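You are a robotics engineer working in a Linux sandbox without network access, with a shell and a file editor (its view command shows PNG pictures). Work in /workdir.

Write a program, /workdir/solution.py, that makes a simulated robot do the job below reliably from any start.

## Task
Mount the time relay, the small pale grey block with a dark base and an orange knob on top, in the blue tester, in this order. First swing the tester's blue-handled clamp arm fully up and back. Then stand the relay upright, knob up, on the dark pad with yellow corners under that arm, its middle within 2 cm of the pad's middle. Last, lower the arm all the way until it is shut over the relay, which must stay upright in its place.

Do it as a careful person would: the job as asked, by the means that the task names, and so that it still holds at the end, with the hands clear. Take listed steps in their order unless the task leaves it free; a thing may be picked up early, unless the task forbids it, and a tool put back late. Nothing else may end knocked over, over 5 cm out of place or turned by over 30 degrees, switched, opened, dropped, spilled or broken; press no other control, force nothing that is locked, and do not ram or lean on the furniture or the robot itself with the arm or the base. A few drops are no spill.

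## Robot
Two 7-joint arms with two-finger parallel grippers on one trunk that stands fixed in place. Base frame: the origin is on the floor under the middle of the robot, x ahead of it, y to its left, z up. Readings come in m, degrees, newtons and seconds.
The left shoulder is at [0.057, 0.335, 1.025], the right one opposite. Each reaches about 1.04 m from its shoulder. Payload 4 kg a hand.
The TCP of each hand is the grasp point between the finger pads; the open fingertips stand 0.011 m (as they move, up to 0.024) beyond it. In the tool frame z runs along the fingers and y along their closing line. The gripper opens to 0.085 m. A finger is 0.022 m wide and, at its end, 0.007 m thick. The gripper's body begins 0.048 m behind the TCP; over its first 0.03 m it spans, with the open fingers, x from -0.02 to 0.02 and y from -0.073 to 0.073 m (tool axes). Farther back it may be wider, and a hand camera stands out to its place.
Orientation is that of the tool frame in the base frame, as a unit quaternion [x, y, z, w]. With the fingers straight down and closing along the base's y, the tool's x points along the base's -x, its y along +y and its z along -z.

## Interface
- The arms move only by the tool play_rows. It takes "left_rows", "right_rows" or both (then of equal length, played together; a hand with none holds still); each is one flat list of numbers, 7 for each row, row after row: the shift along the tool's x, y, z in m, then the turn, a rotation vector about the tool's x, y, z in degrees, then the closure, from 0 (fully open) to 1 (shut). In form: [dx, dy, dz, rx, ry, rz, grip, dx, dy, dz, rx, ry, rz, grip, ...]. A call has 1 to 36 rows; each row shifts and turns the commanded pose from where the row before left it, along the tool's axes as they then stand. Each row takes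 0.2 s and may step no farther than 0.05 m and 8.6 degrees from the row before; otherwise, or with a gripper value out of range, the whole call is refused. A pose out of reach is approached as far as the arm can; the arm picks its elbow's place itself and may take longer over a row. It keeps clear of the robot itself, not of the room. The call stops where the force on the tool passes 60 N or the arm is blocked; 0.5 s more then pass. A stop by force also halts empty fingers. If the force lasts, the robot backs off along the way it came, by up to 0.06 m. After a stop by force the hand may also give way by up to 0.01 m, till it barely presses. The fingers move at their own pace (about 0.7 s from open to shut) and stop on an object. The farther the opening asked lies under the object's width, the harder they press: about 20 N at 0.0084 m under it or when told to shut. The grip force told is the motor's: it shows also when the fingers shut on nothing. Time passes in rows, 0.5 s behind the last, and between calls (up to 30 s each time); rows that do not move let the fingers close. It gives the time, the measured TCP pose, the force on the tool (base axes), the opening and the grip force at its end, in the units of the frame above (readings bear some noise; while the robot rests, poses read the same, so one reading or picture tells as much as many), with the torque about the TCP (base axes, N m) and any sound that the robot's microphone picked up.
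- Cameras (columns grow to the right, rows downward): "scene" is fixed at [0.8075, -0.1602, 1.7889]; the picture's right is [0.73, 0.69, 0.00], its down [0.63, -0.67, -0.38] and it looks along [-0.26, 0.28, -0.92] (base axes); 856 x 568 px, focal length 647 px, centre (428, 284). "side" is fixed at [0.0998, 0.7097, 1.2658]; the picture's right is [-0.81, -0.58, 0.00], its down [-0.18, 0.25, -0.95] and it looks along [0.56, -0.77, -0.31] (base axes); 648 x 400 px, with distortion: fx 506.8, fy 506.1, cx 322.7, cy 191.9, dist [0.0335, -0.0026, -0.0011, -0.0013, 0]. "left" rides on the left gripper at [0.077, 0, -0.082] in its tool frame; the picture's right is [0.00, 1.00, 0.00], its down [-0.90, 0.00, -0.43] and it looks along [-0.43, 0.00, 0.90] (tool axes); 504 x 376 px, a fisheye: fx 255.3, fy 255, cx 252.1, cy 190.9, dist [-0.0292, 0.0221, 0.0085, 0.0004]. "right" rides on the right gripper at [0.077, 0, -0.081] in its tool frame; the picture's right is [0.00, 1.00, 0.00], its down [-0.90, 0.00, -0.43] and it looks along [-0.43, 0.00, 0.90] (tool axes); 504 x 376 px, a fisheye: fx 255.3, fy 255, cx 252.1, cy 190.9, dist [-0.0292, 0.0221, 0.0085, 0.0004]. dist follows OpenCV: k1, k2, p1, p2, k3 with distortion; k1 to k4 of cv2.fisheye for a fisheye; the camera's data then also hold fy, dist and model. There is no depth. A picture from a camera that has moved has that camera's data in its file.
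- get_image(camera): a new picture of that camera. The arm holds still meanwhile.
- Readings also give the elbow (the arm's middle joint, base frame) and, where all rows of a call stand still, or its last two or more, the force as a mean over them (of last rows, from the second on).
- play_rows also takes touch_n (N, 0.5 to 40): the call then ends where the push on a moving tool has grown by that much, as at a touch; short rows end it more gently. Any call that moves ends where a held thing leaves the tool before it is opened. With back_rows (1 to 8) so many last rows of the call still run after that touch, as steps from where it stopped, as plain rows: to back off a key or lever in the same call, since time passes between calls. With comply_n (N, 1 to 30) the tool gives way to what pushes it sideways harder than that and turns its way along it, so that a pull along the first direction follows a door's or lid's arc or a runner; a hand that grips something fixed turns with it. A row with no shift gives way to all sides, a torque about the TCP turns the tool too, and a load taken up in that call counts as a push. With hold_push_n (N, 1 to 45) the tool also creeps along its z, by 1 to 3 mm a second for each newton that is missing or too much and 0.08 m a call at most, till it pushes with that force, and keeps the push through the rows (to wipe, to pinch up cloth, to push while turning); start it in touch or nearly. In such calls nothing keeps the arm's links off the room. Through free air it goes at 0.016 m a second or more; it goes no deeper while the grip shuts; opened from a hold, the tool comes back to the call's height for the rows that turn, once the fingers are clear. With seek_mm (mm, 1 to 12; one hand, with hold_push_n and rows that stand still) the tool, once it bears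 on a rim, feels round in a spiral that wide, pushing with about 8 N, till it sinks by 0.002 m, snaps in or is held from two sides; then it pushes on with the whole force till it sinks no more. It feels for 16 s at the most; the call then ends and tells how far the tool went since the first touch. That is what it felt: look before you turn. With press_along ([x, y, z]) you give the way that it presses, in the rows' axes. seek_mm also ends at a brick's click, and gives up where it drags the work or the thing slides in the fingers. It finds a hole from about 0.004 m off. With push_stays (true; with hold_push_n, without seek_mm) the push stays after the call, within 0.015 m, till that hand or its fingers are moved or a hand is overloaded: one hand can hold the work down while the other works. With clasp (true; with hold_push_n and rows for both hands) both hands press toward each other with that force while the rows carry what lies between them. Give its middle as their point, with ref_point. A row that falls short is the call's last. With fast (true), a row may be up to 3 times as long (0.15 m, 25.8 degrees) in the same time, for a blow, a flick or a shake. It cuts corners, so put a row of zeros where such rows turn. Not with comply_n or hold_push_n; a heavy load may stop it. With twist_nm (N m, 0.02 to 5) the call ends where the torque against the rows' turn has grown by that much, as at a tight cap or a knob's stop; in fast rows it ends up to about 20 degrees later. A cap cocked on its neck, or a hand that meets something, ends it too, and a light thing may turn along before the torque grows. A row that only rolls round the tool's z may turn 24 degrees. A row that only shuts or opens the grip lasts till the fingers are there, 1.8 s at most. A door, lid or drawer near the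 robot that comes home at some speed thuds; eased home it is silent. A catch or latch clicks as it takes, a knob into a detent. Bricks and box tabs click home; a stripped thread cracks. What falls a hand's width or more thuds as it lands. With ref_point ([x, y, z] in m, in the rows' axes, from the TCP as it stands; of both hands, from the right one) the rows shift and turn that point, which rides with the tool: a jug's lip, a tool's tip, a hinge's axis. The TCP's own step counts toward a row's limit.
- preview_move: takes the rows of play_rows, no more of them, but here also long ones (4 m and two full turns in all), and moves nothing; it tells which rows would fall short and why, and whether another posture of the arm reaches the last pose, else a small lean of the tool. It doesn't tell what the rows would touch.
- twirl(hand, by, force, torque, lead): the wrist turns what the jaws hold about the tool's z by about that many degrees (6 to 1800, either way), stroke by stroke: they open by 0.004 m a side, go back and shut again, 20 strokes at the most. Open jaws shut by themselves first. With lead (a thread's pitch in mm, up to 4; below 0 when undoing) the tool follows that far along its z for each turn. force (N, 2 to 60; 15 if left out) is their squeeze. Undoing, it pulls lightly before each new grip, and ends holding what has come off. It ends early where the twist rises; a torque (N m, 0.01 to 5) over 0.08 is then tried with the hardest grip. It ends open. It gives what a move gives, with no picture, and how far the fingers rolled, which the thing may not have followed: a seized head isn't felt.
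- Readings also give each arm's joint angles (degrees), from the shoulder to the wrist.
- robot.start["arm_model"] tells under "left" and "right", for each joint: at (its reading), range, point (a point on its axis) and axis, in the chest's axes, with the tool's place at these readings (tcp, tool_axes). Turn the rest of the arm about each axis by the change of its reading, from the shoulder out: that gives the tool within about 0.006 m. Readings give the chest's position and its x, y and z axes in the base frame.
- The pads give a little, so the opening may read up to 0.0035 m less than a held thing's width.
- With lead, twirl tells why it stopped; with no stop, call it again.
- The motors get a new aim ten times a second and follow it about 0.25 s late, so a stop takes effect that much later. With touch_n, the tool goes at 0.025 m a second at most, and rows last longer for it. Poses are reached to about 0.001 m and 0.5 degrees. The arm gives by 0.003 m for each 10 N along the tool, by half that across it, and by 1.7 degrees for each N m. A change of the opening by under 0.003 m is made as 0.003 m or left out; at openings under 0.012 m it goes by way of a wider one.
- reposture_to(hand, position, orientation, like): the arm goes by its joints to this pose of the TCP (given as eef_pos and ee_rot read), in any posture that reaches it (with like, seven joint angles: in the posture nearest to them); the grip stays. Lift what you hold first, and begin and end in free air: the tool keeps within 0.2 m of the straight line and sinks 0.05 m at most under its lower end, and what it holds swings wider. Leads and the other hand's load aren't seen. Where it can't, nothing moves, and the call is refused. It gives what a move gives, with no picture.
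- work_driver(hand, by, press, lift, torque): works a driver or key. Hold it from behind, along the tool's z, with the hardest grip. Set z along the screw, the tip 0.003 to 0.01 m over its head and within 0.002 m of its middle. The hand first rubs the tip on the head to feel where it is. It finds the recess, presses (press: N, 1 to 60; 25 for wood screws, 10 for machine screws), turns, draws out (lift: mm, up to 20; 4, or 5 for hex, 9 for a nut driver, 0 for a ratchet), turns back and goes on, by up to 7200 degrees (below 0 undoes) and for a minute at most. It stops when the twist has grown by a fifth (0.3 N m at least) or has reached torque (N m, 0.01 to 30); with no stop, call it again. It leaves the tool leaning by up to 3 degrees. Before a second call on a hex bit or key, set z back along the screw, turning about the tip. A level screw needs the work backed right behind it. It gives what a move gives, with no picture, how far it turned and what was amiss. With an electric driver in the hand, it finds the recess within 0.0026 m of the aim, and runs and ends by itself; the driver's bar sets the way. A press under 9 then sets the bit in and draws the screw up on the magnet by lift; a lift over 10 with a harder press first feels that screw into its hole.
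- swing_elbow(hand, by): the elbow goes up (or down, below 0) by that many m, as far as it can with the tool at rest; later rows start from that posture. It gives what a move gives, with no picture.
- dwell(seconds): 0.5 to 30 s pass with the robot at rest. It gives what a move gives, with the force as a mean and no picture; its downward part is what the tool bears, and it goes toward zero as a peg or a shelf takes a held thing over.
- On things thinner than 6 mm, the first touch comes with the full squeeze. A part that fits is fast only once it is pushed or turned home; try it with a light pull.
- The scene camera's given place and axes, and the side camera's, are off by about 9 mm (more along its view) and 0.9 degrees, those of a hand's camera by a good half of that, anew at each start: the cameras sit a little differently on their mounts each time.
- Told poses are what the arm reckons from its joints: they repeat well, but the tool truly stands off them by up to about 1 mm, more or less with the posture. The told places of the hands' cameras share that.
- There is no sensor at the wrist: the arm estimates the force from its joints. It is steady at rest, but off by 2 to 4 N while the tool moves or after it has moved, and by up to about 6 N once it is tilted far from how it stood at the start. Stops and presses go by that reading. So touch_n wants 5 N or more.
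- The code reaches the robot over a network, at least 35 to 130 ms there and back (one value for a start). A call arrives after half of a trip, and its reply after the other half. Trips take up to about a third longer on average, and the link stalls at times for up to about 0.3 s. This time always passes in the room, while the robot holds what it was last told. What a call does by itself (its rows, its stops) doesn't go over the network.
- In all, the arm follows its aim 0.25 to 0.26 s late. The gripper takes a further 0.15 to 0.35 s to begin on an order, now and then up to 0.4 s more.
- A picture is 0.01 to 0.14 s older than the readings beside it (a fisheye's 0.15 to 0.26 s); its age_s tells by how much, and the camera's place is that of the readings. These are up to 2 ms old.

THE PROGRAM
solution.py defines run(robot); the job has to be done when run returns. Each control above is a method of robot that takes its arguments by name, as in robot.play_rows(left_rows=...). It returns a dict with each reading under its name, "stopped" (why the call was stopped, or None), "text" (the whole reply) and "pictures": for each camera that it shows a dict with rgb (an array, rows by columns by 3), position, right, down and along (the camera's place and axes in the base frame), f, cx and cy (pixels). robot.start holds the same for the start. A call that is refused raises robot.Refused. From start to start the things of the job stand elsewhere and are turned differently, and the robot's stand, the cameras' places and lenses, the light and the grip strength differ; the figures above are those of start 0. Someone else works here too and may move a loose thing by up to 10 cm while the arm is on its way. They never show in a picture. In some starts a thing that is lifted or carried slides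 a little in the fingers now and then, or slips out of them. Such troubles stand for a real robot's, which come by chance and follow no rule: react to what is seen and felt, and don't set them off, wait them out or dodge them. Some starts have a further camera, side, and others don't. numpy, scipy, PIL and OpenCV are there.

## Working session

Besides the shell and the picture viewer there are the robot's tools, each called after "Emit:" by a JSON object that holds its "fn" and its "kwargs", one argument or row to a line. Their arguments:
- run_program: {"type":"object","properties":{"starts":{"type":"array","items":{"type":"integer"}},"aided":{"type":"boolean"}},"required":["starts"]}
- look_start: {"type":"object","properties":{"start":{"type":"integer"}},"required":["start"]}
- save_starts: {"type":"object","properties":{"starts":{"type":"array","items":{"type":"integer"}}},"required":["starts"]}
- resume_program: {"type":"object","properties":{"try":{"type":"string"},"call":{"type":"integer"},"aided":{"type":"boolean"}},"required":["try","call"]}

Start 0 reads:
time_s: 0.0
left_eef_pos: [0.3926, 0.2402, 1.1505]
left_ee_rot: [0.0, 1.0, 0.0, 0.001]
left_ft_force: [0.0, 0.0, 0.0]
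left_ft_torque: [0.0, 0.0, 0.0]
left_finger_gap: 0.0853
left_finger_force: 0.0
left_joint angles: [-32.7, 8.9, -56.5, 81.8, 7.4, 93.2, 157.0]
left_elbow: [0.1061, 0.369, 1.4411]
right_eef_pos: [0.368, -0.0765, 1.1978]
right_ee_rot: [0.002, 1.0, 0.001, -0.001]
right_ft_force: [0.0, 0.0, 0.0]
right_ft_torque: [0.0, 0.0, 0.0]
right_finger_gap: 0.0853
right_finger_force: 0.0
right_joint angles: [33.3, 13.1, -8.4, 63.7, 1.9, 103.3, 138.8]
right_elbow: [0.1418, -0.2831, 1.4349]
chest position: [0.0, -0.0001, 1.0249]
chest axes: [[1.0, -0.0002, 0.0], [0.0002, 1.0, 0.0], [0.0, 0.0, 1.0]]
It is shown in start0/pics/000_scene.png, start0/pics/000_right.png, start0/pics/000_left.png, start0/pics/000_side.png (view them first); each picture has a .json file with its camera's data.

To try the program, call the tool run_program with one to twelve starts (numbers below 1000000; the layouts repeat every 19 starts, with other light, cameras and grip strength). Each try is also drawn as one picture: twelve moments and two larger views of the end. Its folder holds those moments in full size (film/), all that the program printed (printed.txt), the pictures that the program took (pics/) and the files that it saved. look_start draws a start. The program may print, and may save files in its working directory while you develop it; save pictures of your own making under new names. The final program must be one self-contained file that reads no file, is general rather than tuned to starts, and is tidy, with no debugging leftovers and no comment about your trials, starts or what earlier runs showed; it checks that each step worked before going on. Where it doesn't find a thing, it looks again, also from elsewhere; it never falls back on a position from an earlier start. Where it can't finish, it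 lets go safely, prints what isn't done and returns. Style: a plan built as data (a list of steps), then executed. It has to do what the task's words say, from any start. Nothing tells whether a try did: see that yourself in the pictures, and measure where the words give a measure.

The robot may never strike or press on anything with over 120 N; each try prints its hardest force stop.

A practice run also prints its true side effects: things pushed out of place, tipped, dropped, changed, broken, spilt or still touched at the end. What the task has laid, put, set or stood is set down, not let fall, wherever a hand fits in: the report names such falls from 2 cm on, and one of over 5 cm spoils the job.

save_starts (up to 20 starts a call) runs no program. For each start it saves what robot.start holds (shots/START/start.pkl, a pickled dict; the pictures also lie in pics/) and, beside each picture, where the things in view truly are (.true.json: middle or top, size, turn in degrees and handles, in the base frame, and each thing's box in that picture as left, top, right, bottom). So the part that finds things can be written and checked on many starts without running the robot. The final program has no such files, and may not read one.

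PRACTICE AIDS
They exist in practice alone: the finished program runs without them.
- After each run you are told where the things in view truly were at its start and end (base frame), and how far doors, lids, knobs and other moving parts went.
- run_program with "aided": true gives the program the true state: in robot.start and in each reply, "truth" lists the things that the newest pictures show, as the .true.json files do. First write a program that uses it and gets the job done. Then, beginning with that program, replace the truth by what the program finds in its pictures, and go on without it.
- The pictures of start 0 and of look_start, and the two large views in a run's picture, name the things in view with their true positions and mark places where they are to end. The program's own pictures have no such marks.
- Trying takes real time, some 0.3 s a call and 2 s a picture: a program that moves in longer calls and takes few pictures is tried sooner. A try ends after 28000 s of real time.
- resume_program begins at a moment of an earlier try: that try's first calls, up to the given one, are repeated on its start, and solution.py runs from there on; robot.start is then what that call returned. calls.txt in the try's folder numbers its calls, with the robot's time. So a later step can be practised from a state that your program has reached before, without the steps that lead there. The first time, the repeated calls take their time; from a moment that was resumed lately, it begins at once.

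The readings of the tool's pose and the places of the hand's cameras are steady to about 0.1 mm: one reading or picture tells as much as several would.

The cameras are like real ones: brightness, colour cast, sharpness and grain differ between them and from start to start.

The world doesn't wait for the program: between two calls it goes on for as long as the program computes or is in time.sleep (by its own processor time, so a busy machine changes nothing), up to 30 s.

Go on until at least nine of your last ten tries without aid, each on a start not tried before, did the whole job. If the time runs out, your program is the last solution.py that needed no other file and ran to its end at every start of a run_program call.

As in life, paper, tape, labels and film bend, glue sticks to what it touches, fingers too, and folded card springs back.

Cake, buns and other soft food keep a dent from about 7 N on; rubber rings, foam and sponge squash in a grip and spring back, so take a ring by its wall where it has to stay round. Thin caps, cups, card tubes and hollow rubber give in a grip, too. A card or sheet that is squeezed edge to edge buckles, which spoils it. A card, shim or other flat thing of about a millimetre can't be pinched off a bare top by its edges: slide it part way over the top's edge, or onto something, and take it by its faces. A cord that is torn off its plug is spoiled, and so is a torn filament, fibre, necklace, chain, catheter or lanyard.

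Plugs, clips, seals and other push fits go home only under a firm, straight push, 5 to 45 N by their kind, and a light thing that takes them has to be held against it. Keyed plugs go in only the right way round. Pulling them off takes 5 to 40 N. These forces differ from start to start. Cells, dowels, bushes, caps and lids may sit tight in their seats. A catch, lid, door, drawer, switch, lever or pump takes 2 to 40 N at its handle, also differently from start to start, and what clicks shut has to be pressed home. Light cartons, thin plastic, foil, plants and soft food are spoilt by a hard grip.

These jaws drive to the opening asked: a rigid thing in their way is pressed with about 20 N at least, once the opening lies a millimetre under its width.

```bash
cd /workdir; ls -laR . | head -50; cat start0/pics/*.json; nproc; python3 -V; python3 -c "import cv2, scipy, numpy; print(cv2.__version__, scipy.__version__, numpy.__version__)"
```

```text
.:
total 16
drwxr-xr-x  4 agent agent 4096 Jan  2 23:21 .
drwxr-xr-x 22 root  root  4096 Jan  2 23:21 ..
drwxr-xr-x  2 agent agent 4096 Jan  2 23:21 pics
drwxr-xr-x  3 agent agent 4096 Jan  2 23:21 start0

./pics:
total 8
drwxr-xr-x 2 agent agent 4096 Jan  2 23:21 .
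drwxr-xr-x 4 agent agent 4096 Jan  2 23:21 ..

./start0:
total 12
drwxr-xr-x 3 agent agent 4096 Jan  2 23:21 .
drwxr-xr-x 4 agent agent 4096 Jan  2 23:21 ..
drwxr-xr-x 2 agent agent 4096 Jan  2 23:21 pics

./start0/pics:
total 1440
drwxr-xr-x 2 agent agent   4096 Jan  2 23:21 .
drwxr-xr-x 3 agent agent   4096 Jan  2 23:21 ..
-rw-r--r-- 1 agent agent    273 Jan  1  1970 000_left.json
-rw-r--r-- 1 agent agent 238498 Jan  1  1970 000_left.png
-rw-r--r-- 1 agent agent    273 Jan  1  1970 000_right.json
-rw-r--r-- 1 agent agent 228430 Jan  1  1970 000_right.png
-rw-r--r-- 1 agent agent    197 Jan  1  1970 000_scene.json
-rw-r--r-- 1 agent agent 624303 Jan  1  1970 000_scene.png
-rw-r--r-- 1 agent agent    279 Jan  1  1970 000_side.json
-rw-r--r-- 1 agent agent 348794 Jan  1  1970 000_side.png
{"position": [0.3174, 0.2398, 1.2317], "right": [0.0013, 1.0, -0.0011], "down": [0.9027, -0.0007, 0.4303], "along": [0.4302, -0.0015, -0.9027], "f": 255.3, "cx": 252.1, "cy": 190.9, "fy": 255.0, "dist": [-0.0292, 0.0221, 0.0085, 0.0004], "model": "fisheye", "age_s": 0.173}{"position": [0.2922, -0.0763, 1.2805], "right": [0.0049, 1.0, 0.0005], "down": [0.9036, -0.0046, 0.4284], "along": [0.4284, -0.0016, -0.9036], "f": 255.3, "cx": 252.1, "cy": 190.9, "fy": 255.0, "dist": [-0.0292, 0.0221, 0.0085, 0.0004], "model": "fisheye", "age_s": 0.186}{"position": [0.8075, -0.1602, 1.7889], "right": [0.7284, 0.6852, 0.0], "down": [0.6331, -0.673, -0.3825], "along": [-0.2621, 0.2786, -0.9239], "f": 646.6, "cx": 428.0, "cy": 284.0, "age_s": 0.129}{"position": [0.0998, 0.7097, 1.2658], "right": [-0.8115, -0.5844, 0.0], "down": [-0.1798, 0.2496, -0.9515], "along": [0.5561, -0.7721, -0.3076], "f": 506.8, "cx": 322.7, "cy": 191.9, "fy": 506.1, "dist": [0.0335, -0.0026, -0.0011, -0.0013, 0], "model": "radial",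 "age_s": 0.099}2
Python 3.13.15
4.12.0 1.16.1 2.3.5
```

View /workdir/start0/pics/000_scene.png

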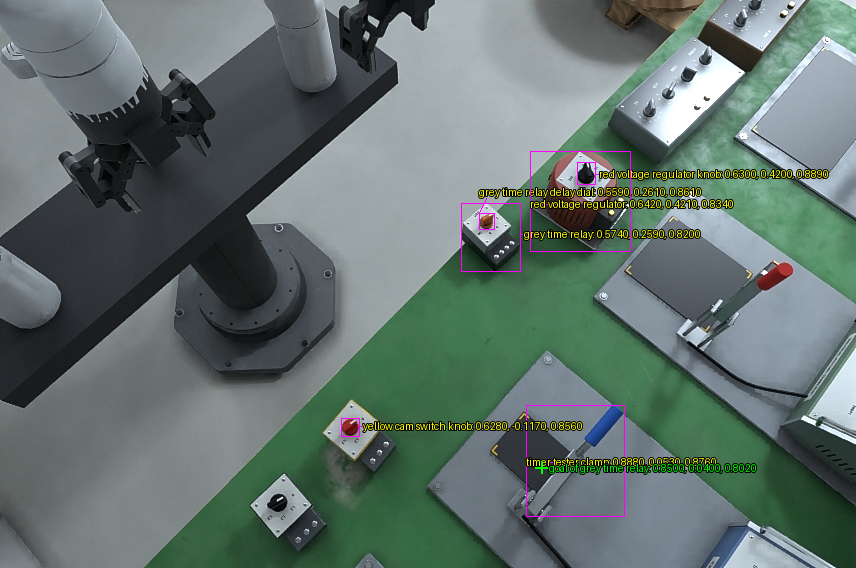

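View /workdir/start0/pics/000_right.png

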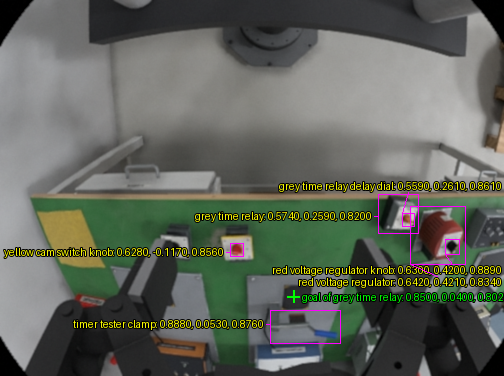

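View /workdir/start0/pics/000_left.png

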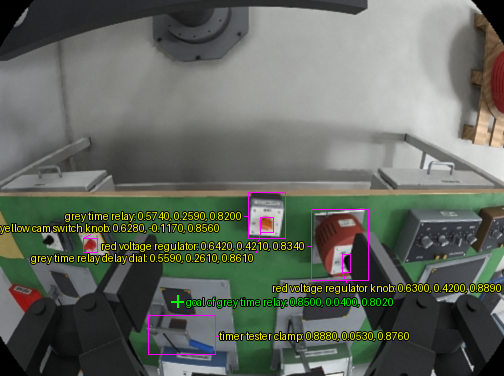

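View /workdir/start0/pics/000_side.png

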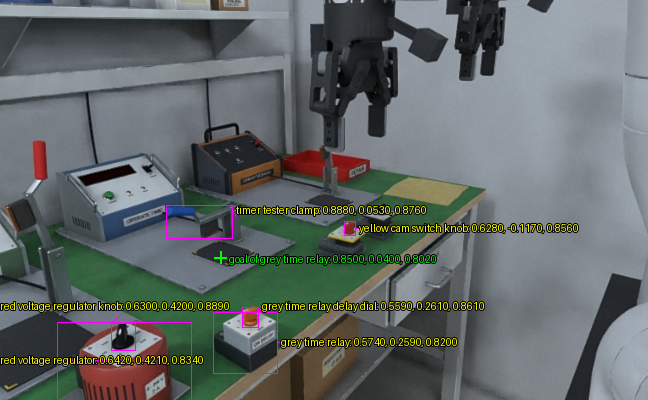

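Emit:
{"fn": "save_starts", "kwargs": {
  "starts": [0,1,2,3,4,5,6,7,8,9,10,11,12,13,14,15,16,17,18]
}}

```text
shots/0: start.pkl, pics/000_scene.true.json, pics/000_right.true.json, pics/000_left.true.json, pics/000_side.true.json
shots/1: start.pkl, pics/000_scene.true.json, pics/000_right.true.json, pics/000_left.true.json, pics/000_side.true.json
shots/2: start.pkl, pics/000_scene.true.json, pics/000_right.true.json, pics/000_left.true.json, pics/000_side.true.json
shots/3: start.pkl, pics/000_scene.true.json, pics/000_right.true.json, pics/000_left.true.json, pics/000_side.true.json
shots/4: start.pkl, pics/000_scene.true.json, pics/000_right.true.json, pics/000_left.true.json, pics/000_side.true.json
shots/5: start.pkl, pics/000_scene.true.json, pics/000_right.true.json, pics/000_left.true.json, pics/000_side.true.json
shots/6: start.pkl, pics/000_scene.true.json, pics/000_right.true.json, pics/000_left.true.json, pics/000_side.true.json
shots/7: start.pkl, pics/000_scene.true.json, pics/000_right.true.json, pics/000_left.true.json, pics/000_side.true.json
shots/8: start.pkl, pics/000_scene.true.json, pics/000_right.true.json, pics/000_left.true.json, pics/000_side.true.json
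shots/9: start.pkl, pics/000_scene.true.json, pics/000_right.true.json, pics/000_left.true.json, pics/000_side.true.json
shots/10: start.pkl, pics/000_scene.true.json, pics/000_right.true.json, pics/000_left.true.json, pics/000_side.true.json
shots/11: start.pkl, pics/000_scene.true.json, pics/000_right.true.json, pics/000_left.true.json, pics/000_side.true.json
shots/12: start.pkl, pics/000_scene.true.json, pics/000_right.true.json, pics/000_left.true.json, pics/000_side.true.json
shots/13: start.pkl, pics/000_scene.true.json, pics/000_right.true.json, pics/000_left.true.json, pics/000_side.true.json
shots/14: start.pkl, pics/000_scene.true.json, pics/000_right.true.json, pics/000_left.true.json, pics/000_side.true.json
shots/15: start.pkl, pics/000_scene.true.json, pics/000_right.true.json, pics/000_left.true.json, pics/000_side.true.json
shots/16: start.pkl, pics/000_scene.true.json, pics/000_right.true.json, pics/000_left.true.json, pics/000_side.true.json
shots/17: start.pkl, pics/000_scene.true.json, pics/000_right.true.json, pics/000_left.true.json, pics/000_side.true.json
shots/18: start.pkl, pics/000_scene.true.json, pics/000_right.true.json, pics/000_left.true.json, pics/000_side.true.json
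```

```bash
cd /workdir; ls shots/0 shots/0/pics; cat shots/0/pics/000_scene.true.json; echo; python3 -c "
import pickle
d=pickle.load(open('shots/0/start.pkl','rb'))
for k,v in d.items():
    if k=='pictures':
        for c,p in v.items(): print(c,{a:(b if a!='rgb' else b.shape) for a,b in p.items()})
    else: print(k,repr(v))
"
```

```text
shots/0:
pics
start.pkl

shots/0/pics:
000_left.json
000_left.png
000_left.true.json
000_right.json
000_right.png
000_right.true.json
000_scene.json
000_scene.png
000_scene.true.json
000_side.json
000_side.png
000_side.true.json
{"time_s": 0.0, "things": [{"name": "timer tester clamp", "centre": [0.888, 0.053, 0.876], "handles": [[0.888, 0.112, 0.909]], "moves": "turns", "axis": [1.0, 0.0, 0.0], "pivot": [0.888, -0.025, 0.872], "now": -0.0, "shut_open": [0.0, 80.0], "box": [526, 405, 624, 516]}, {"name": "grey time relay", "centre": [0.574, 0.259, 0.82], "size": [0.056, 0.084, 0.06], "yaw": -95.0, "tilt": 0, "foot_top_z": [0.79, 0.85], "box": [461, 203, 520, 271]}, {"name": "timer tester pad", "top": [0.85, 0.04, 0.802], "size": [0.08, 0.11], "yaw": -90.0}, {"name": "grey time relay delay dial", "centre": [0.559, 0.261, 0.861], "handles": [[0.559, 0.261, 0.866]], "moves": "turns", "axis": [0.0, 0.0, -1.0], "pivot": [0.559, 0.261, 0.85], "now": 0.0, "shut_open": [0.0, 150.0], "box": [479, 213, 494, 229]}, {"name": "red voltage regulator knob", "centre": [0.63, 0.42, 0.889], "handles": [[0.63, 0.42, 0.894]], "moves": "turns", "axis": [0.0, 0.0, -1.0], "pivot": [0.63, 0.42, 0.878], "now": 0.0, "shut_open": [0.0, 270.0], "box": [577, 162, 595, 184]}, {"name": "yellow cam switch knob", "centre": [0.628, -0.117, 0.856], "handles": [[0.628, -0.117, 0.861]], "moves": "turns", "axis": [0.0, 0.0, -1.0], "pivot": [0.628, -0.117, 0.845], "now":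 0.0, "shut_open": [0.0, 150.0], "box": [341, 418, 359, 436]}, {"name": "red voltage regulator", "centre": [0.642, 0.421, 0.834], "size": [0.11, 0.134, 0.088], "yaw": -86.0, "tilt": 0, "foot_top_z": [0.79, 0.878], "box": [530, 151, 630, 251]}]}
stopped None
text 'time_s: 0.0\nleft_eef_pos: [0.3926, 0.2402, 1.1505]\nleft_ee_rot: [0.0, 1.0, 0.0, 0.001]\nleft_ft_force: [0.0, 0.0, 0.0]\nleft_ft_torque: [0.0, 0.0, 0.0]\nleft_finger_gap: 0.0853\nleft_finger_force: 0.0\nleft_joint angles: [-32.7, 8.9, -56.5, 81.8, 7.4, 93.2, 157.0]\nleft_elbow: [0.1061, 0.369, 1.4411]\nright_eef_pos: [0.368, -0.0765, 1.1978]\nright_ee_rot: [0.002, 1.0, 0.001, -0.001]\nright_ft_force: [0.0, 0.0, 0.0]\nright_ft_torque: [0.0, 0.0, 0.0]\nright_finger_gap: 0.0853\nright_finger_force: 0.0\nright_joint angles: [33.3, 13.1, -8.4, 63.7, 1.9, 103.3, 138.8]\nright_elbow: [0.1418, -0.2831, 1.4349]\nchest position: [0.0, -0.0001, 1.0249]\nchest axes: [[1.0, -0.0002, 0.0], [0.0002, 1.0, 0.0], [0.0, 0.0, 1.0]]'
time_s 0.0
left_eef_pos [0.3926, 0.2402, 1.1505]
left_ee_rot [0.0, 1.0, 0.0, 0.001]
left_ft_force [0.0, 0.0, 0.0]
left_ft_torque [0.0, 0.0, 0.0]
left_finger_gap 0.0853
left_finger_force 0.0
left_joint angles [-32.7, 8.9, -56.5, 81.8, 7.4, 93.2, 157.0]
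left_elbow [0.1061, 0.369, 1.4411]
right_eef_pos [0.368, -0.0765, 1.1978]
right_ee_rot [0.002, 1.0, 0.001, -0.001]
right_ft_force [0.0, 0.0, 0.0]
right_ft_torque [0.0, 0.0, 0.0]
right_finger_gap 0.0853
right_finger_force 0.0
right_joint angles [33.3, 13.1, -8.4, 63.7, 1.9, 103.3, 138.8]
right_elbow [0.1418, -0.2831, 1.4349]
chest position [0.0, -0.0001, 1.0249]
chest axes [[1.0, -0.0002, 0.0], [0.0002, 1.0, 0.0], [0.0, 0.0, 1.0]]
scene {'position': array([ 0.8075, -0.1602,  1.7889]), 'right': array([0.7284, 0.6852, 0.    ]), 'down': array([ 0.6331, -0.673 , -0.3825]), 'along': array([-0.2621,  0.2786, -0.9239]), 'f': 646.6, 'cx': 428.0, 'cy': 284.0, 'age_s': 0.129, 'rgb': (568, 856, 3)}
right {'position': array([ 0.2922, -0.0763,  1.2805]), 'right': array([4.9e-03, 1.0e+00, 5.0e-04]), 'down': array([ 0.9036, -0.0046,  0.4284]), 'along': array([ 0.4284, -0.0016, -0.9036]), 'f': 255.3, 'cx': 252.1, 'cy': 190.9, 'fy': 255.0, 'dist': array([-0.0292,  0.0221,  0.0085,  0.0004]), 'model': 'fisheye', 'age_s': 0.186, 'rgb': (376, 504, 3)}
left {'position': array([0.3174, 0.2398, 1.2317]), 'right': array([ 0.0013,  1.    , -0.0011]), 'down': array([ 9.027e-01, -7.000e-04,  4.303e-01]), 'along': array([ 0.4302, -0.0015, -0.9027]), 'f': 255.3, 'cx': 252.1, 'cy': 190.9, 'fy': 255.0, 'dist': array([-0.0292,  0.0221,  0.0085,  0.0004]), 'model': 'fisheye', 'age_s': 0.173, 'rgb': (376, 504, 3)}
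side {'position': array([0.0998, 0.7097, 1.2658]), 'right': array([-0.8115, -0.5844,  0.    ]), 'down': array([-0.1798,  0.2496, -0.9515]), 'along': array([ 0.5561, -0.7721, -0.3076]), 'f': 506.8, 'cx': 322.7, 'cy': 191.9, 'fy': 506.1, 'dist': array([ 0.0335, -0.0026, -0.0011, -0.0013,  0.    ]), 'model': 'radial', 'age_s': 0.099, 'rgb': (400, 648, 3)}
arm_model {'left': {'at': [-32.73, 8.89, -56.5, 81.78, 7.42, 93.18, 156.96], 'range': [[-175.0, 175.0], [-126.0, 126.0], [-175.0, 175.0], [2.0, 145.0], [-175.0, 175.0], [-117.0, 117.0], [-175.0, 175.0]], 'point': [[0.06, 0.33, -0.1284], [0.0571, 0.3345, 0.0], [0.081, 0.3575, 0.2079], [0.1058, 0.3692, 0.4165], [0.2948, 0.282, 0.4292], [0.3921, 0.2405, 0.4352], [0.3922, 0.2403, 0.2678]], 'axis': [[0.0, 0.0, -1.0], [-0.5406, 0.8413, 0.0], [0.13, 0.0836, 0.988], [0.3947, 0.9097, -0.1289], [0.9188, -0.3906, 0.0569], [0.3913, 0.9203, 0.0001], [0.0013, -0.0005, -1.0]], 'slides': [False, False, False, False, False, False, False], 'tcp': [0.3924, 0.2402, 0.1257], 'tool_axes': [[-1.0, -0.0002, -0.0013], [-0.0002, 1.0, -0.0005], [0.0013, -0.0005, -1.0]]}, 'right': {'at': [33.29, 13.12, -8.41, 63.74, 1.88, 103.27, 138.76], 'range': [[-175.0, 175.0], [-126.0, 126.0], [-175.0, 175.0], [2.0, 145.0], [-175.0, 175.0], [-117.0, 117.0], [-175.0, 175.0]], 'point': [[0.06, -0.33, -0.1284], [0.063, -0.3345, 0.0], [0.1064, -0.3136, 0.2049], [0.142, -0.2826, 0.41], [0.2908, -0.1447, 0.458], [0.3685, -0.0768, 0.4824], [0.3682, -0.0765, 0.3149]], 'axis': [[0.0, 0.0, 1.0], [-0.5489, 0.8359, 0.0], [-0.1897, -0.1246, -0.9739], [-0.6621, 0.7487, 0.0332], [-0.7342, -0.639, -0.2295], [-0.6568, 0.7541, 0.0013], [0.0009, -0.001, 1.0]], 'slides': [False, False, False, False, False, False, False], 'tcp': [0.3681, -0.0764, 0.1729], 'tool_axes': [[-1.0, 0.0032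, 0.0009], [0.0032, 1.0, 0.001], [-0.0009, 0.001, -1.0]]}}
```

```bash
cd /workdir; python3 -c "
import cv2,numpy as np
for b in range(0,19,4):
    ims=[cv2.imread(f'shots/{i}/pics/000_scene.png') if i<19 else None for i in range(b,b+4)]
    print([i.shape for i in ims if i is not None])
    out=[]
    for k,i in enumerate(ims):
        o=np.zeros((600,900,3),np.uint8)
        if i is not None:
            s=min(900/i.shape[1],600/i.shape[0]); j=cv2.resize(i,None,fx=s,fy=s); o[:j.shape[0],:j.shape[1]]=j[:600,:900]
            cv2.putText(o,str(b+k),(10,30),0,1,(0,255,255),2)
        out.append(o)
    cv2.imwrite(f'/tmp/m{b//4}.png',np.vstack([np.hstack(out[:2]),np.hstack(out[2:])]))
"
```

```text
[(568, 856, 3), (568, 856, 3), (568, 856, 3), (568, 856, 3)]
[(568, 856, 3), (568, 856, 3), (568, 856, 3), (568, 856, 3)]
[(568, 856, 3), (568, 856, 3), (568, 856, 3), (568, 856, 3)]
[(568, 856, 3), (568, 856, 3), (568, 856, 3), (568, 856, 3)]
[(568, 856, 3), (568, 856, 3), (568, 856, 3)]
```

View /tmp/m0.png

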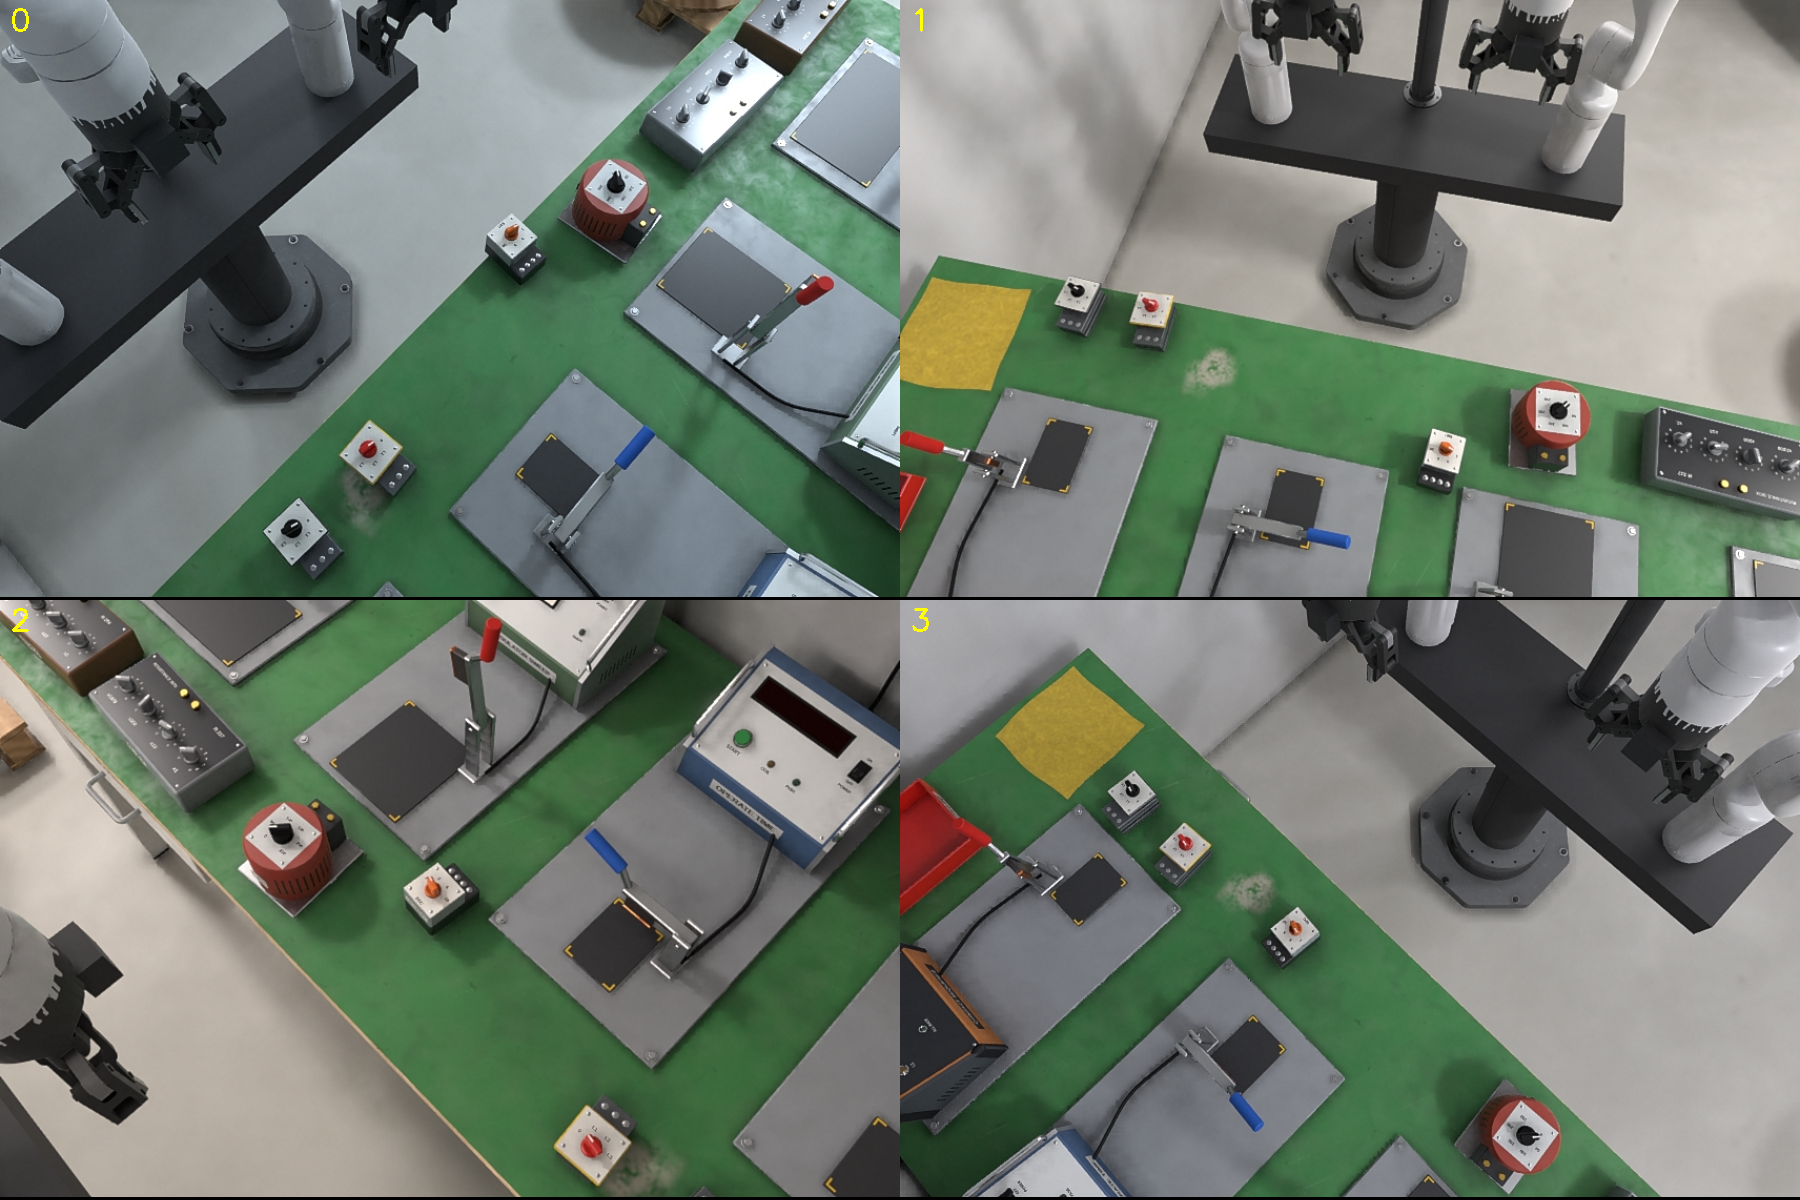

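View /tmp/m1.png

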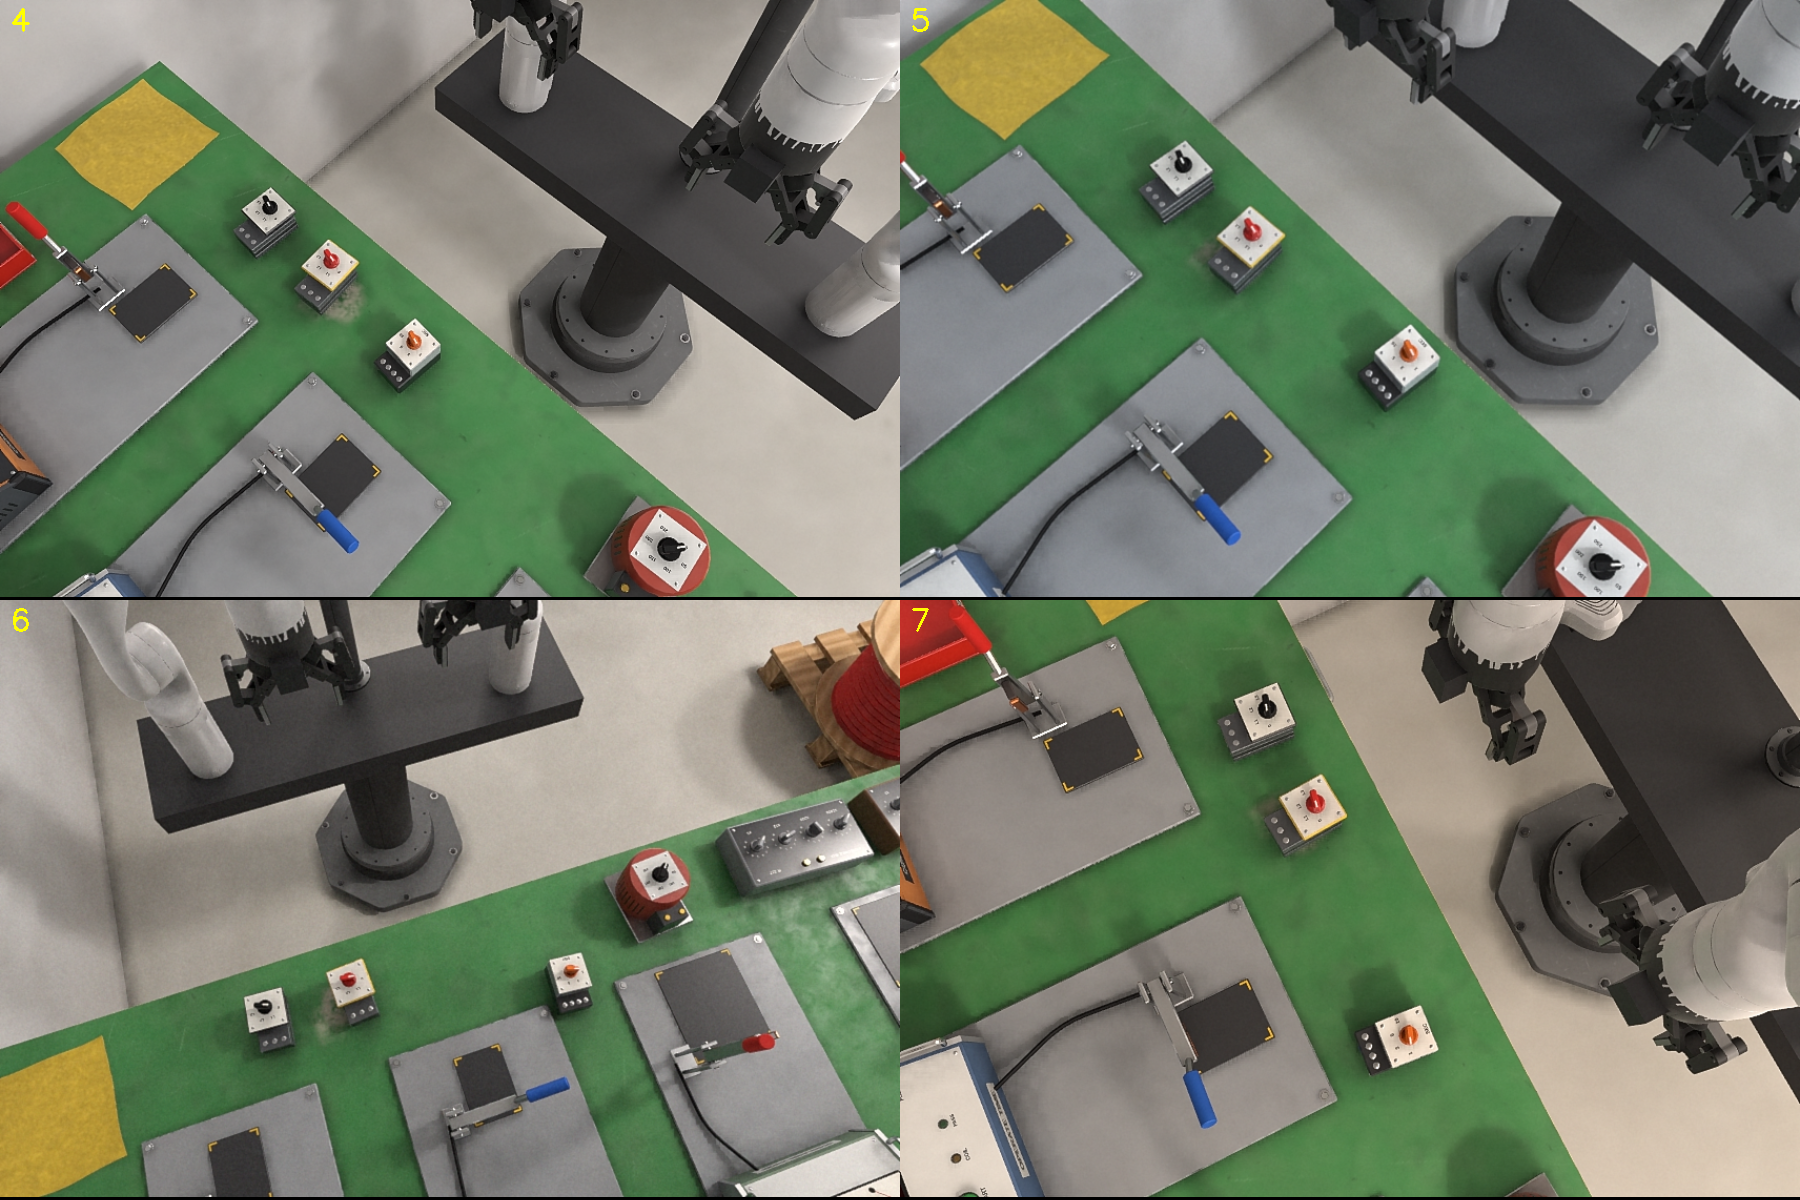

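```bash
cd /workdir; cat > /tmp/tr.py <<'E'
import json,glob,pickle,numpy as np
for i in range(19):
    T={}
    seen={}
    for f in sorted(glob.glob(f'shots/{i}/pics/*.true.json')):
        for t in json.load(open(f))['things']:
            T[t['name']]=t; seen.setdefault(t['name'],[]).append(f.split('_')[1][:2])
    d=pickle.load(open(f'shots/{i}/start.pkl','rb'))
    print(i,list(d['pictures']),d['pictures']['scene']['position'],d['left_eef_pos'],d['right_eef_pos'],d['chest position'])
    c=T.get('timer tester clamp'); r=T.get('grey time relay'); p=T.get('timer tester pad'); k=T.get('grey time relay delay dial')
    if c: print('   clamp',c['pivot'],c['handles'],c['axis'],c['now'],c['shut_open'],seen[c['name']])
    if p: print('   pad',p['top'],p['size'],p['yaw'])
    if r: print('   relay',r['centre'],r['size'],r['yaw'],k and k['pivot'],seen[r['name']])
E
python3 /tmp/tr.py
```

```text
0 ['scene', 'right', 'left', 'side'] [ 0.8075 -0.1602  1.7889] [0.3926, 0.2402, 1.1505] [0.368, -0.0765, 1.1978] [0.0, -0.0001, 1.0249]
   clamp [0.888, -0.025, 0.872] [[0.888, 0.112, 0.909]] [1.0, 0.0, 0.0] -0.0 [0.0, 80.0] ['le', 'ri', 'sc', 'si']
   pad [0.85, 0.04, 0.802] [0.08, 0.11] -90.0
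   relay [0.574, 0.259, 0.82] [0.056, 0.084, 0.06] -95.0 [0.559, 0.261, 0.85] ['le', 'ri', 'sc', 'si']
1 ['scene', 'right', 'left', 'side'] [0.9822 0.0431 1.803 ] [0.3502, 0.1373, 1.1919] [0.3486, -0.1418, 1.187] [-0.0, -0.0, 1.0247]
   clamp [0.938, -0.125, 0.872] [[0.938, 0.012, 0.909]] [1.0, 0.0, 0.0] -0.0 [0.0, 80.0] ['le', 'ri', 'sc', 'si']
   pad [0.9, -0.06, 0.802] [0.08, 0.11] -90.0
   relay [0.784, 0.157, 0.82] [0.056, 0.084, 0.06] -95.0 None ['le', 'ri', 'sc', 'si']
2 ['scene', 'right', 'left', 'side'] [ 0.4262 -0.1382  1.7991] [0.3463, 0.1465, 1.2055] [0.3594, -0.1102, 1.1869] [0.0001, -0.0, 1.0249]
   clamp [0.888, -0.075, 0.872] [[0.888, 0.062, 0.909]] [1.0, 0.0, 0.0] -0.0 [0.0, 80.0] ['le', 'ri', 'sc', 'si']
   pad [0.85, -0.01, 0.802] [0.08, 0.11] -90.0
   relay [0.735, 0.189, 0.82] [0.056, 0.084, 0.06] -95.0 None ['le', 'ri', 'sc', 'si']
3 ['scene', 'right', 'left', 'side'] [0.776  0.1694 1.8355] [0.3377, 0.1653, 1.2024] [0.413, -0.2023, 1.1247] [0.0001, 0.0, 1.0249]
   clamp [0.938, -0.025, 0.872] [[0.938, 0.112, 0.909]] [1.0, 0.0, 0.0] -0.0 [0.0, 80.0] ['le', 'ri', 'sc', 'si']
   pad [0.9, 0.04, 0.802] [0.08, 0.11] -90.0
   relay [0.716, -0.044, 0.82] [0.056, 0.084, 0.06] -95.0 [0.701, -0.042, 0.85] ['le', 'ri', 'sc', 'si']
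4 ['scene', 'right', 'left', 'side'] [0.8082 0.1611 1.776 ] [0.3536, 0.1292, 1.1942] [0.3354, -0.1693, 1.1823] [0.0001, -0.0001, 1.0246]
   clamp [0.838, -0.125, 0.872] [[0.838, 0.012, 0.909]] [1.0, 0.0, 0.0] -0.0 [0.0, 80.0] ['le', 'ri', 'sc', 'si']
   pad [0.8, -0.06, 0.802] [0.08, 0.11] -90.0
   relay [0.604, -0.106, 0.82] [0.056, 0.084, 0.06] -95.0 [0.589, -0.104, 0.85] ['le', 'ri', 'sc', 'si']
5 ['scene', 'right', 'left', 'side'] [0.8054 0.1885 1.778 ] [0.3532, 0.1292, 1.1843] [0.4304, -0.1623, 1.1244] [-0.0, -0.0001, 1.0249]
   clamp [0.838, -0.125, 0.872] [[0.838, 0.012, 0.909]] [1.0, 0.0, 0.0] -0.0 [0.0, 80.0] ['le', 'ri', 'sc', 'si']
   pad [0.8, -0.06, 0.802] [0.08, 0.11] -90.0
   relay [0.566, 0.008, 0.82] [0.056, 0.084, 0.06] -95.0 [0.551, 0.01, 0.85] ['le', 'ri', 'sc', 'si']
6 ['scene', 'right', 'left', 'side'] [ 0.8718 -0.0704  1.7974] [0.3528, 0.1306, 1.1918] [0.362, -0.1042, 1.1857] [-0.0, -0.0001, 1.0247]
   clamp [0.888, -0.075, 0.872] [[0.888, 0.062, 0.909]] [1.0, 0.0, 0.0] -0.0 [0.0, 80.0] ['le', 'ri', 'sc', 'si']
   pad [0.85, -0.01, 0.802] [0.08, 0.11] -90.0
   relay [0.745, 0.171, 0.82] [0.056, 0.084, 0.06] -95.0 None ['le', 'ri', 'sc', 'si']
7 ['scene', 'right', 'left', 'side'] [0.683  0.1023 1.8038] [0.4345, 0.1505, 1.1245] [0.4397, -0.1319, 1.1247] [-0.0, -0.0, 1.0248]
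   clamp [0.838, -0.075, 0.872] [[0.838, 0.062, 0.909]] [1.0, 0.0, 0.0] -0.0 [0.0, 80.0] ['le', 'ri', 'sc', 'si']
   pad [0.8, -0.01, 0.802] [0.08, 0.11] -90.0
   relay [0.619, 0.098, 0.82] [0.056, 0.084, 0.06] -95.0 [0.604, 0.1, 0.85] ['le', 'ri', 'sc', 'si']
8 ['scene', 'right', 'left', 'side'] [ 0.5648 -0.0371  1.8293] [0.355, 0.1253, 1.1867] [0.408, -0.2115, 1.124] [-0.0001, -0.0002, 1.0247]
   clamp [0.888, -0.125, 0.872] [[0.888, 0.012, 0.909]] [1.0, 0.0, 0.0] -0.0 [0.0, 80.0] ['le', 'ri', 'sc', 'si']
   pad [0.85, -0.06, 0.802] [0.08, 0.11] -90.0
   relay [0.619, 0.084, 0.82] [0.056, 0.084, 0.06] -95.0 [0.604, 0.086, 0.85] ['le', 'ri', 'sc', 'si']
9 ['scene', 'right', 'left', 'side'] [ 0.8159 -0.1571  2.1864] [0.3413, 0.1572, 1.1834] [0.3387, -0.164, 1.1726] [0.0001, -0.0001, 1.025]
   clamp [0.938, -0.075, 0.872] [[0.938, 0.062, 0.909]] [1.0, 0.0, 0.0] -0.0 [0.0, 80.0] ['le', 'ri', 'sc', 'si']
   pad [0.9, -0.01, 0.802] [0.08, 0.11] -90.0
   relay [0.784, 0.184, 0.82] [0.056, 0.084, 0.06] -95.0 None ['le', 'ri', 'sc', 'si']
10 ['scene', 'right', 'left', 'side'] [0.7645 0.353  2.0932] [0.3463, 0.1479, 1.1773] [0.4162, -0.1944, 1.1473] [0.0001, -0.0001, 1.0249]
   clamp [0.838, -0.075, 0.872] [[0.838, 0.062, 0.909]] [1.0, 0.0, 0.0] -0.0 [0.0, 80.0] ['le', 'ri', 'sc', 'si']
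   pad [0.8, -0.01, 0.802] [0.08, 0.11] -90.0
   relay [0.585, 0.049, 0.82] [0.056, 0.084, 0.06] -95.0 [0.57, 0.051, 0.85] ['le', 'ri', 'sc', 'si']
11 ['scene', 'right', 'left', 'side'] [ 0.8596 -0.1571  1.76  ] [0.339, 0.1626, 1.2029] [0.4271, -0.17, 1.1243] [-0.0001, -0.0, 1.0248]
   clamp [0.838, -0.075, 0.872] [[0.838, 0.062, 0.909]] [1.0, 0.0, 0.0] -0.0 [0.0, 80.0] ['le', 'ri', 'sc', 'si']
   pad [0.8, -0.01, 0.802] [0.08, 0.11] -90.0
   relay [0.605, -0.067, 0.82] [0.056, 0.084, 0.06] -95.0 [0.59, -0.065, 0.85] ['le', 'ri', 'sc', 'si']
12 ['scene', 'right', 'left', 'side'] [0.8675 0.1363 1.7795] [0.3515, 0.1328, 1.162] [0.4161, -0.196, 1.1519] [-0.0, 0.0001, 1.0248]
   clamp [0.888, -0.075, 0.872] [[0.888, 0.062, 0.909]] [1.0, 0.0, 0.0] -0.0 [0.0, 80.0] ['le', 'ri', 'sc', 'si']
   pad [0.85, -0.01, 0.802] [0.08, 0.11] -90.0
   relay [0.717, 0.126, 0.82] [0.056, 0.084, 0.06] -95.0 None ['le', 'ri', 'sc', 'si']
13 ['scene', 'right', 'left', 'side'] [ 0.8302 -0.074   2.1755] [0.3494, 0.1393, 1.1577] [0.343, -0.1545, 1.1643] [-0.0001, 0.0, 1.0247]
   clamp [0.888, -0.125, 0.872] [[0.888, 0.012, 0.909]] [1.0, 0.0, 0.0] -0.0 [0.0, 80.0] ['le', 'ri', 'sc', 'si']
   pad [0.85, -0.06, 0.802] [0.08, 0.11] -90.0
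   relay [0.597, -0.103, 0.82] [0.056, 0.084, 0.06] -95.0 [0.582, -0.101, 0.85] ['le', 'ri', 'sc', 'si']
14 ['scene', 'right', 'left', 'side'] [ 0.8159 -0.002   1.8049] [0.4183, 0.1912, 1.1248] [0.4319, -0.1578, 1.1241] [0.0001, -0.0001, 1.0248]
   clamp [0.888, -0.025, 0.872] [[0.888, 0.112, 0.909]] [1.0, 0.0, 0.0] -0.0 [0.0, 80.0] ['le', 'ri', 'sc', 'si']
   pad [0.85, 0.04, 0.802] [0.08, 0.11] -90.0
   relay [0.635, 0.28, 0.82] [0.056, 0.084, 0.06] -95.0 [0.62, 0.282, 0.85] ['le', 'ri', 'sc', 'si']
15 ['scene', 'right', 'left', 'side'] [ 0.8353 -0.043   1.7799] [0.4341, 0.1518, 1.1241] [0.4085, -0.2108, 1.1244] [-0.0001, 0.0, 1.0248]
   clamp [0.838, -0.075, 0.872] [[0.838, 0.062, 0.909]] [1.0, 0.0, 0.0] -0.0 [0.0, 80.0] ['le', 'ri', 'sc', 'si']
   pad [0.8, -0.01, 0.802] [0.08, 0.11] -90.0
   relay [0.595, -0.001, 0.82] [0.056, 0.084, 0.06] -95.0 [0.58, 0.001, 0.85] ['le', 'ri', 'sc', 'si']
16 ['scene', 'right', 'left', 'side'] [ 0.3395 -0.0787  1.8207] [0.3414, 0.1572, 1.1796] [0.3477, -0.1442, 1.1785] [0.0002, 0.0001, 1.0248]
   clamp [0.838, -0.125, 0.872] [[0.838, 0.012, 0.909]] [1.0, 0.0, 0.0] -0.0 [0.0, 80.0] ['le', 'ri', 'sc', 'si']
   pad [0.8, -0.06, 0.802] [0.08, 0.11] -90.0
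   relay [0.529, 0.062, 0.82] [0.056, 0.084, 0.06] -95.0 [0.514, 0.064, 0.85] ['le', 'ri', 'sc', 'si']
17 ['scene', 'right', 'left', 'side'] [0.9085 0.2332 1.8063] [0.4066, 0.215, 1.1244] [0.4394, -0.1339, 1.125] [-0.0, 0.0001, 1.0247]
   clamp [0.938, -0.075, 0.872] [[0.938, 0.062, 0.909]] [1.0, 0.0, 0.0] -0.0 [0.0, 80.0] ['le', 'ri', 'sc', 'si']
   pad [0.9, -0.01, 0.802] [0.08, 0.11] -90.0
   relay [0.659, 0.266, 0.82] [0.056, 0.084, 0.06] -95.0 [0.644, 0.268, 0.85] ['le', 'ri', 'sc', 'si']
18 ['scene', 'right', 'left', 'side'] [ 0.8654 -0.0779  1.7791] [0.4189, 0.1903, 1.1249] [0.4142, -0.1996, 1.124] [-0.0001, 0.0001, 1.0248]
   clamp [0.888, -0.075, 0.872] [[0.888, 0.062, 0.909]] [1.0, 0.0, 0.0] -0.0 [0.0, 80.0] ['le', 'ri', 'sc', 'si']
   pad [0.85, -0.01, 0.802] [0.08, 0.11] -90.0
   relay [0.684, -0.098, 0.82] [0.056, 0.084, 0.06] -95.0 [0.669, -0.096, 0.85] ['le', 'ri', 'sc', 'si']
```

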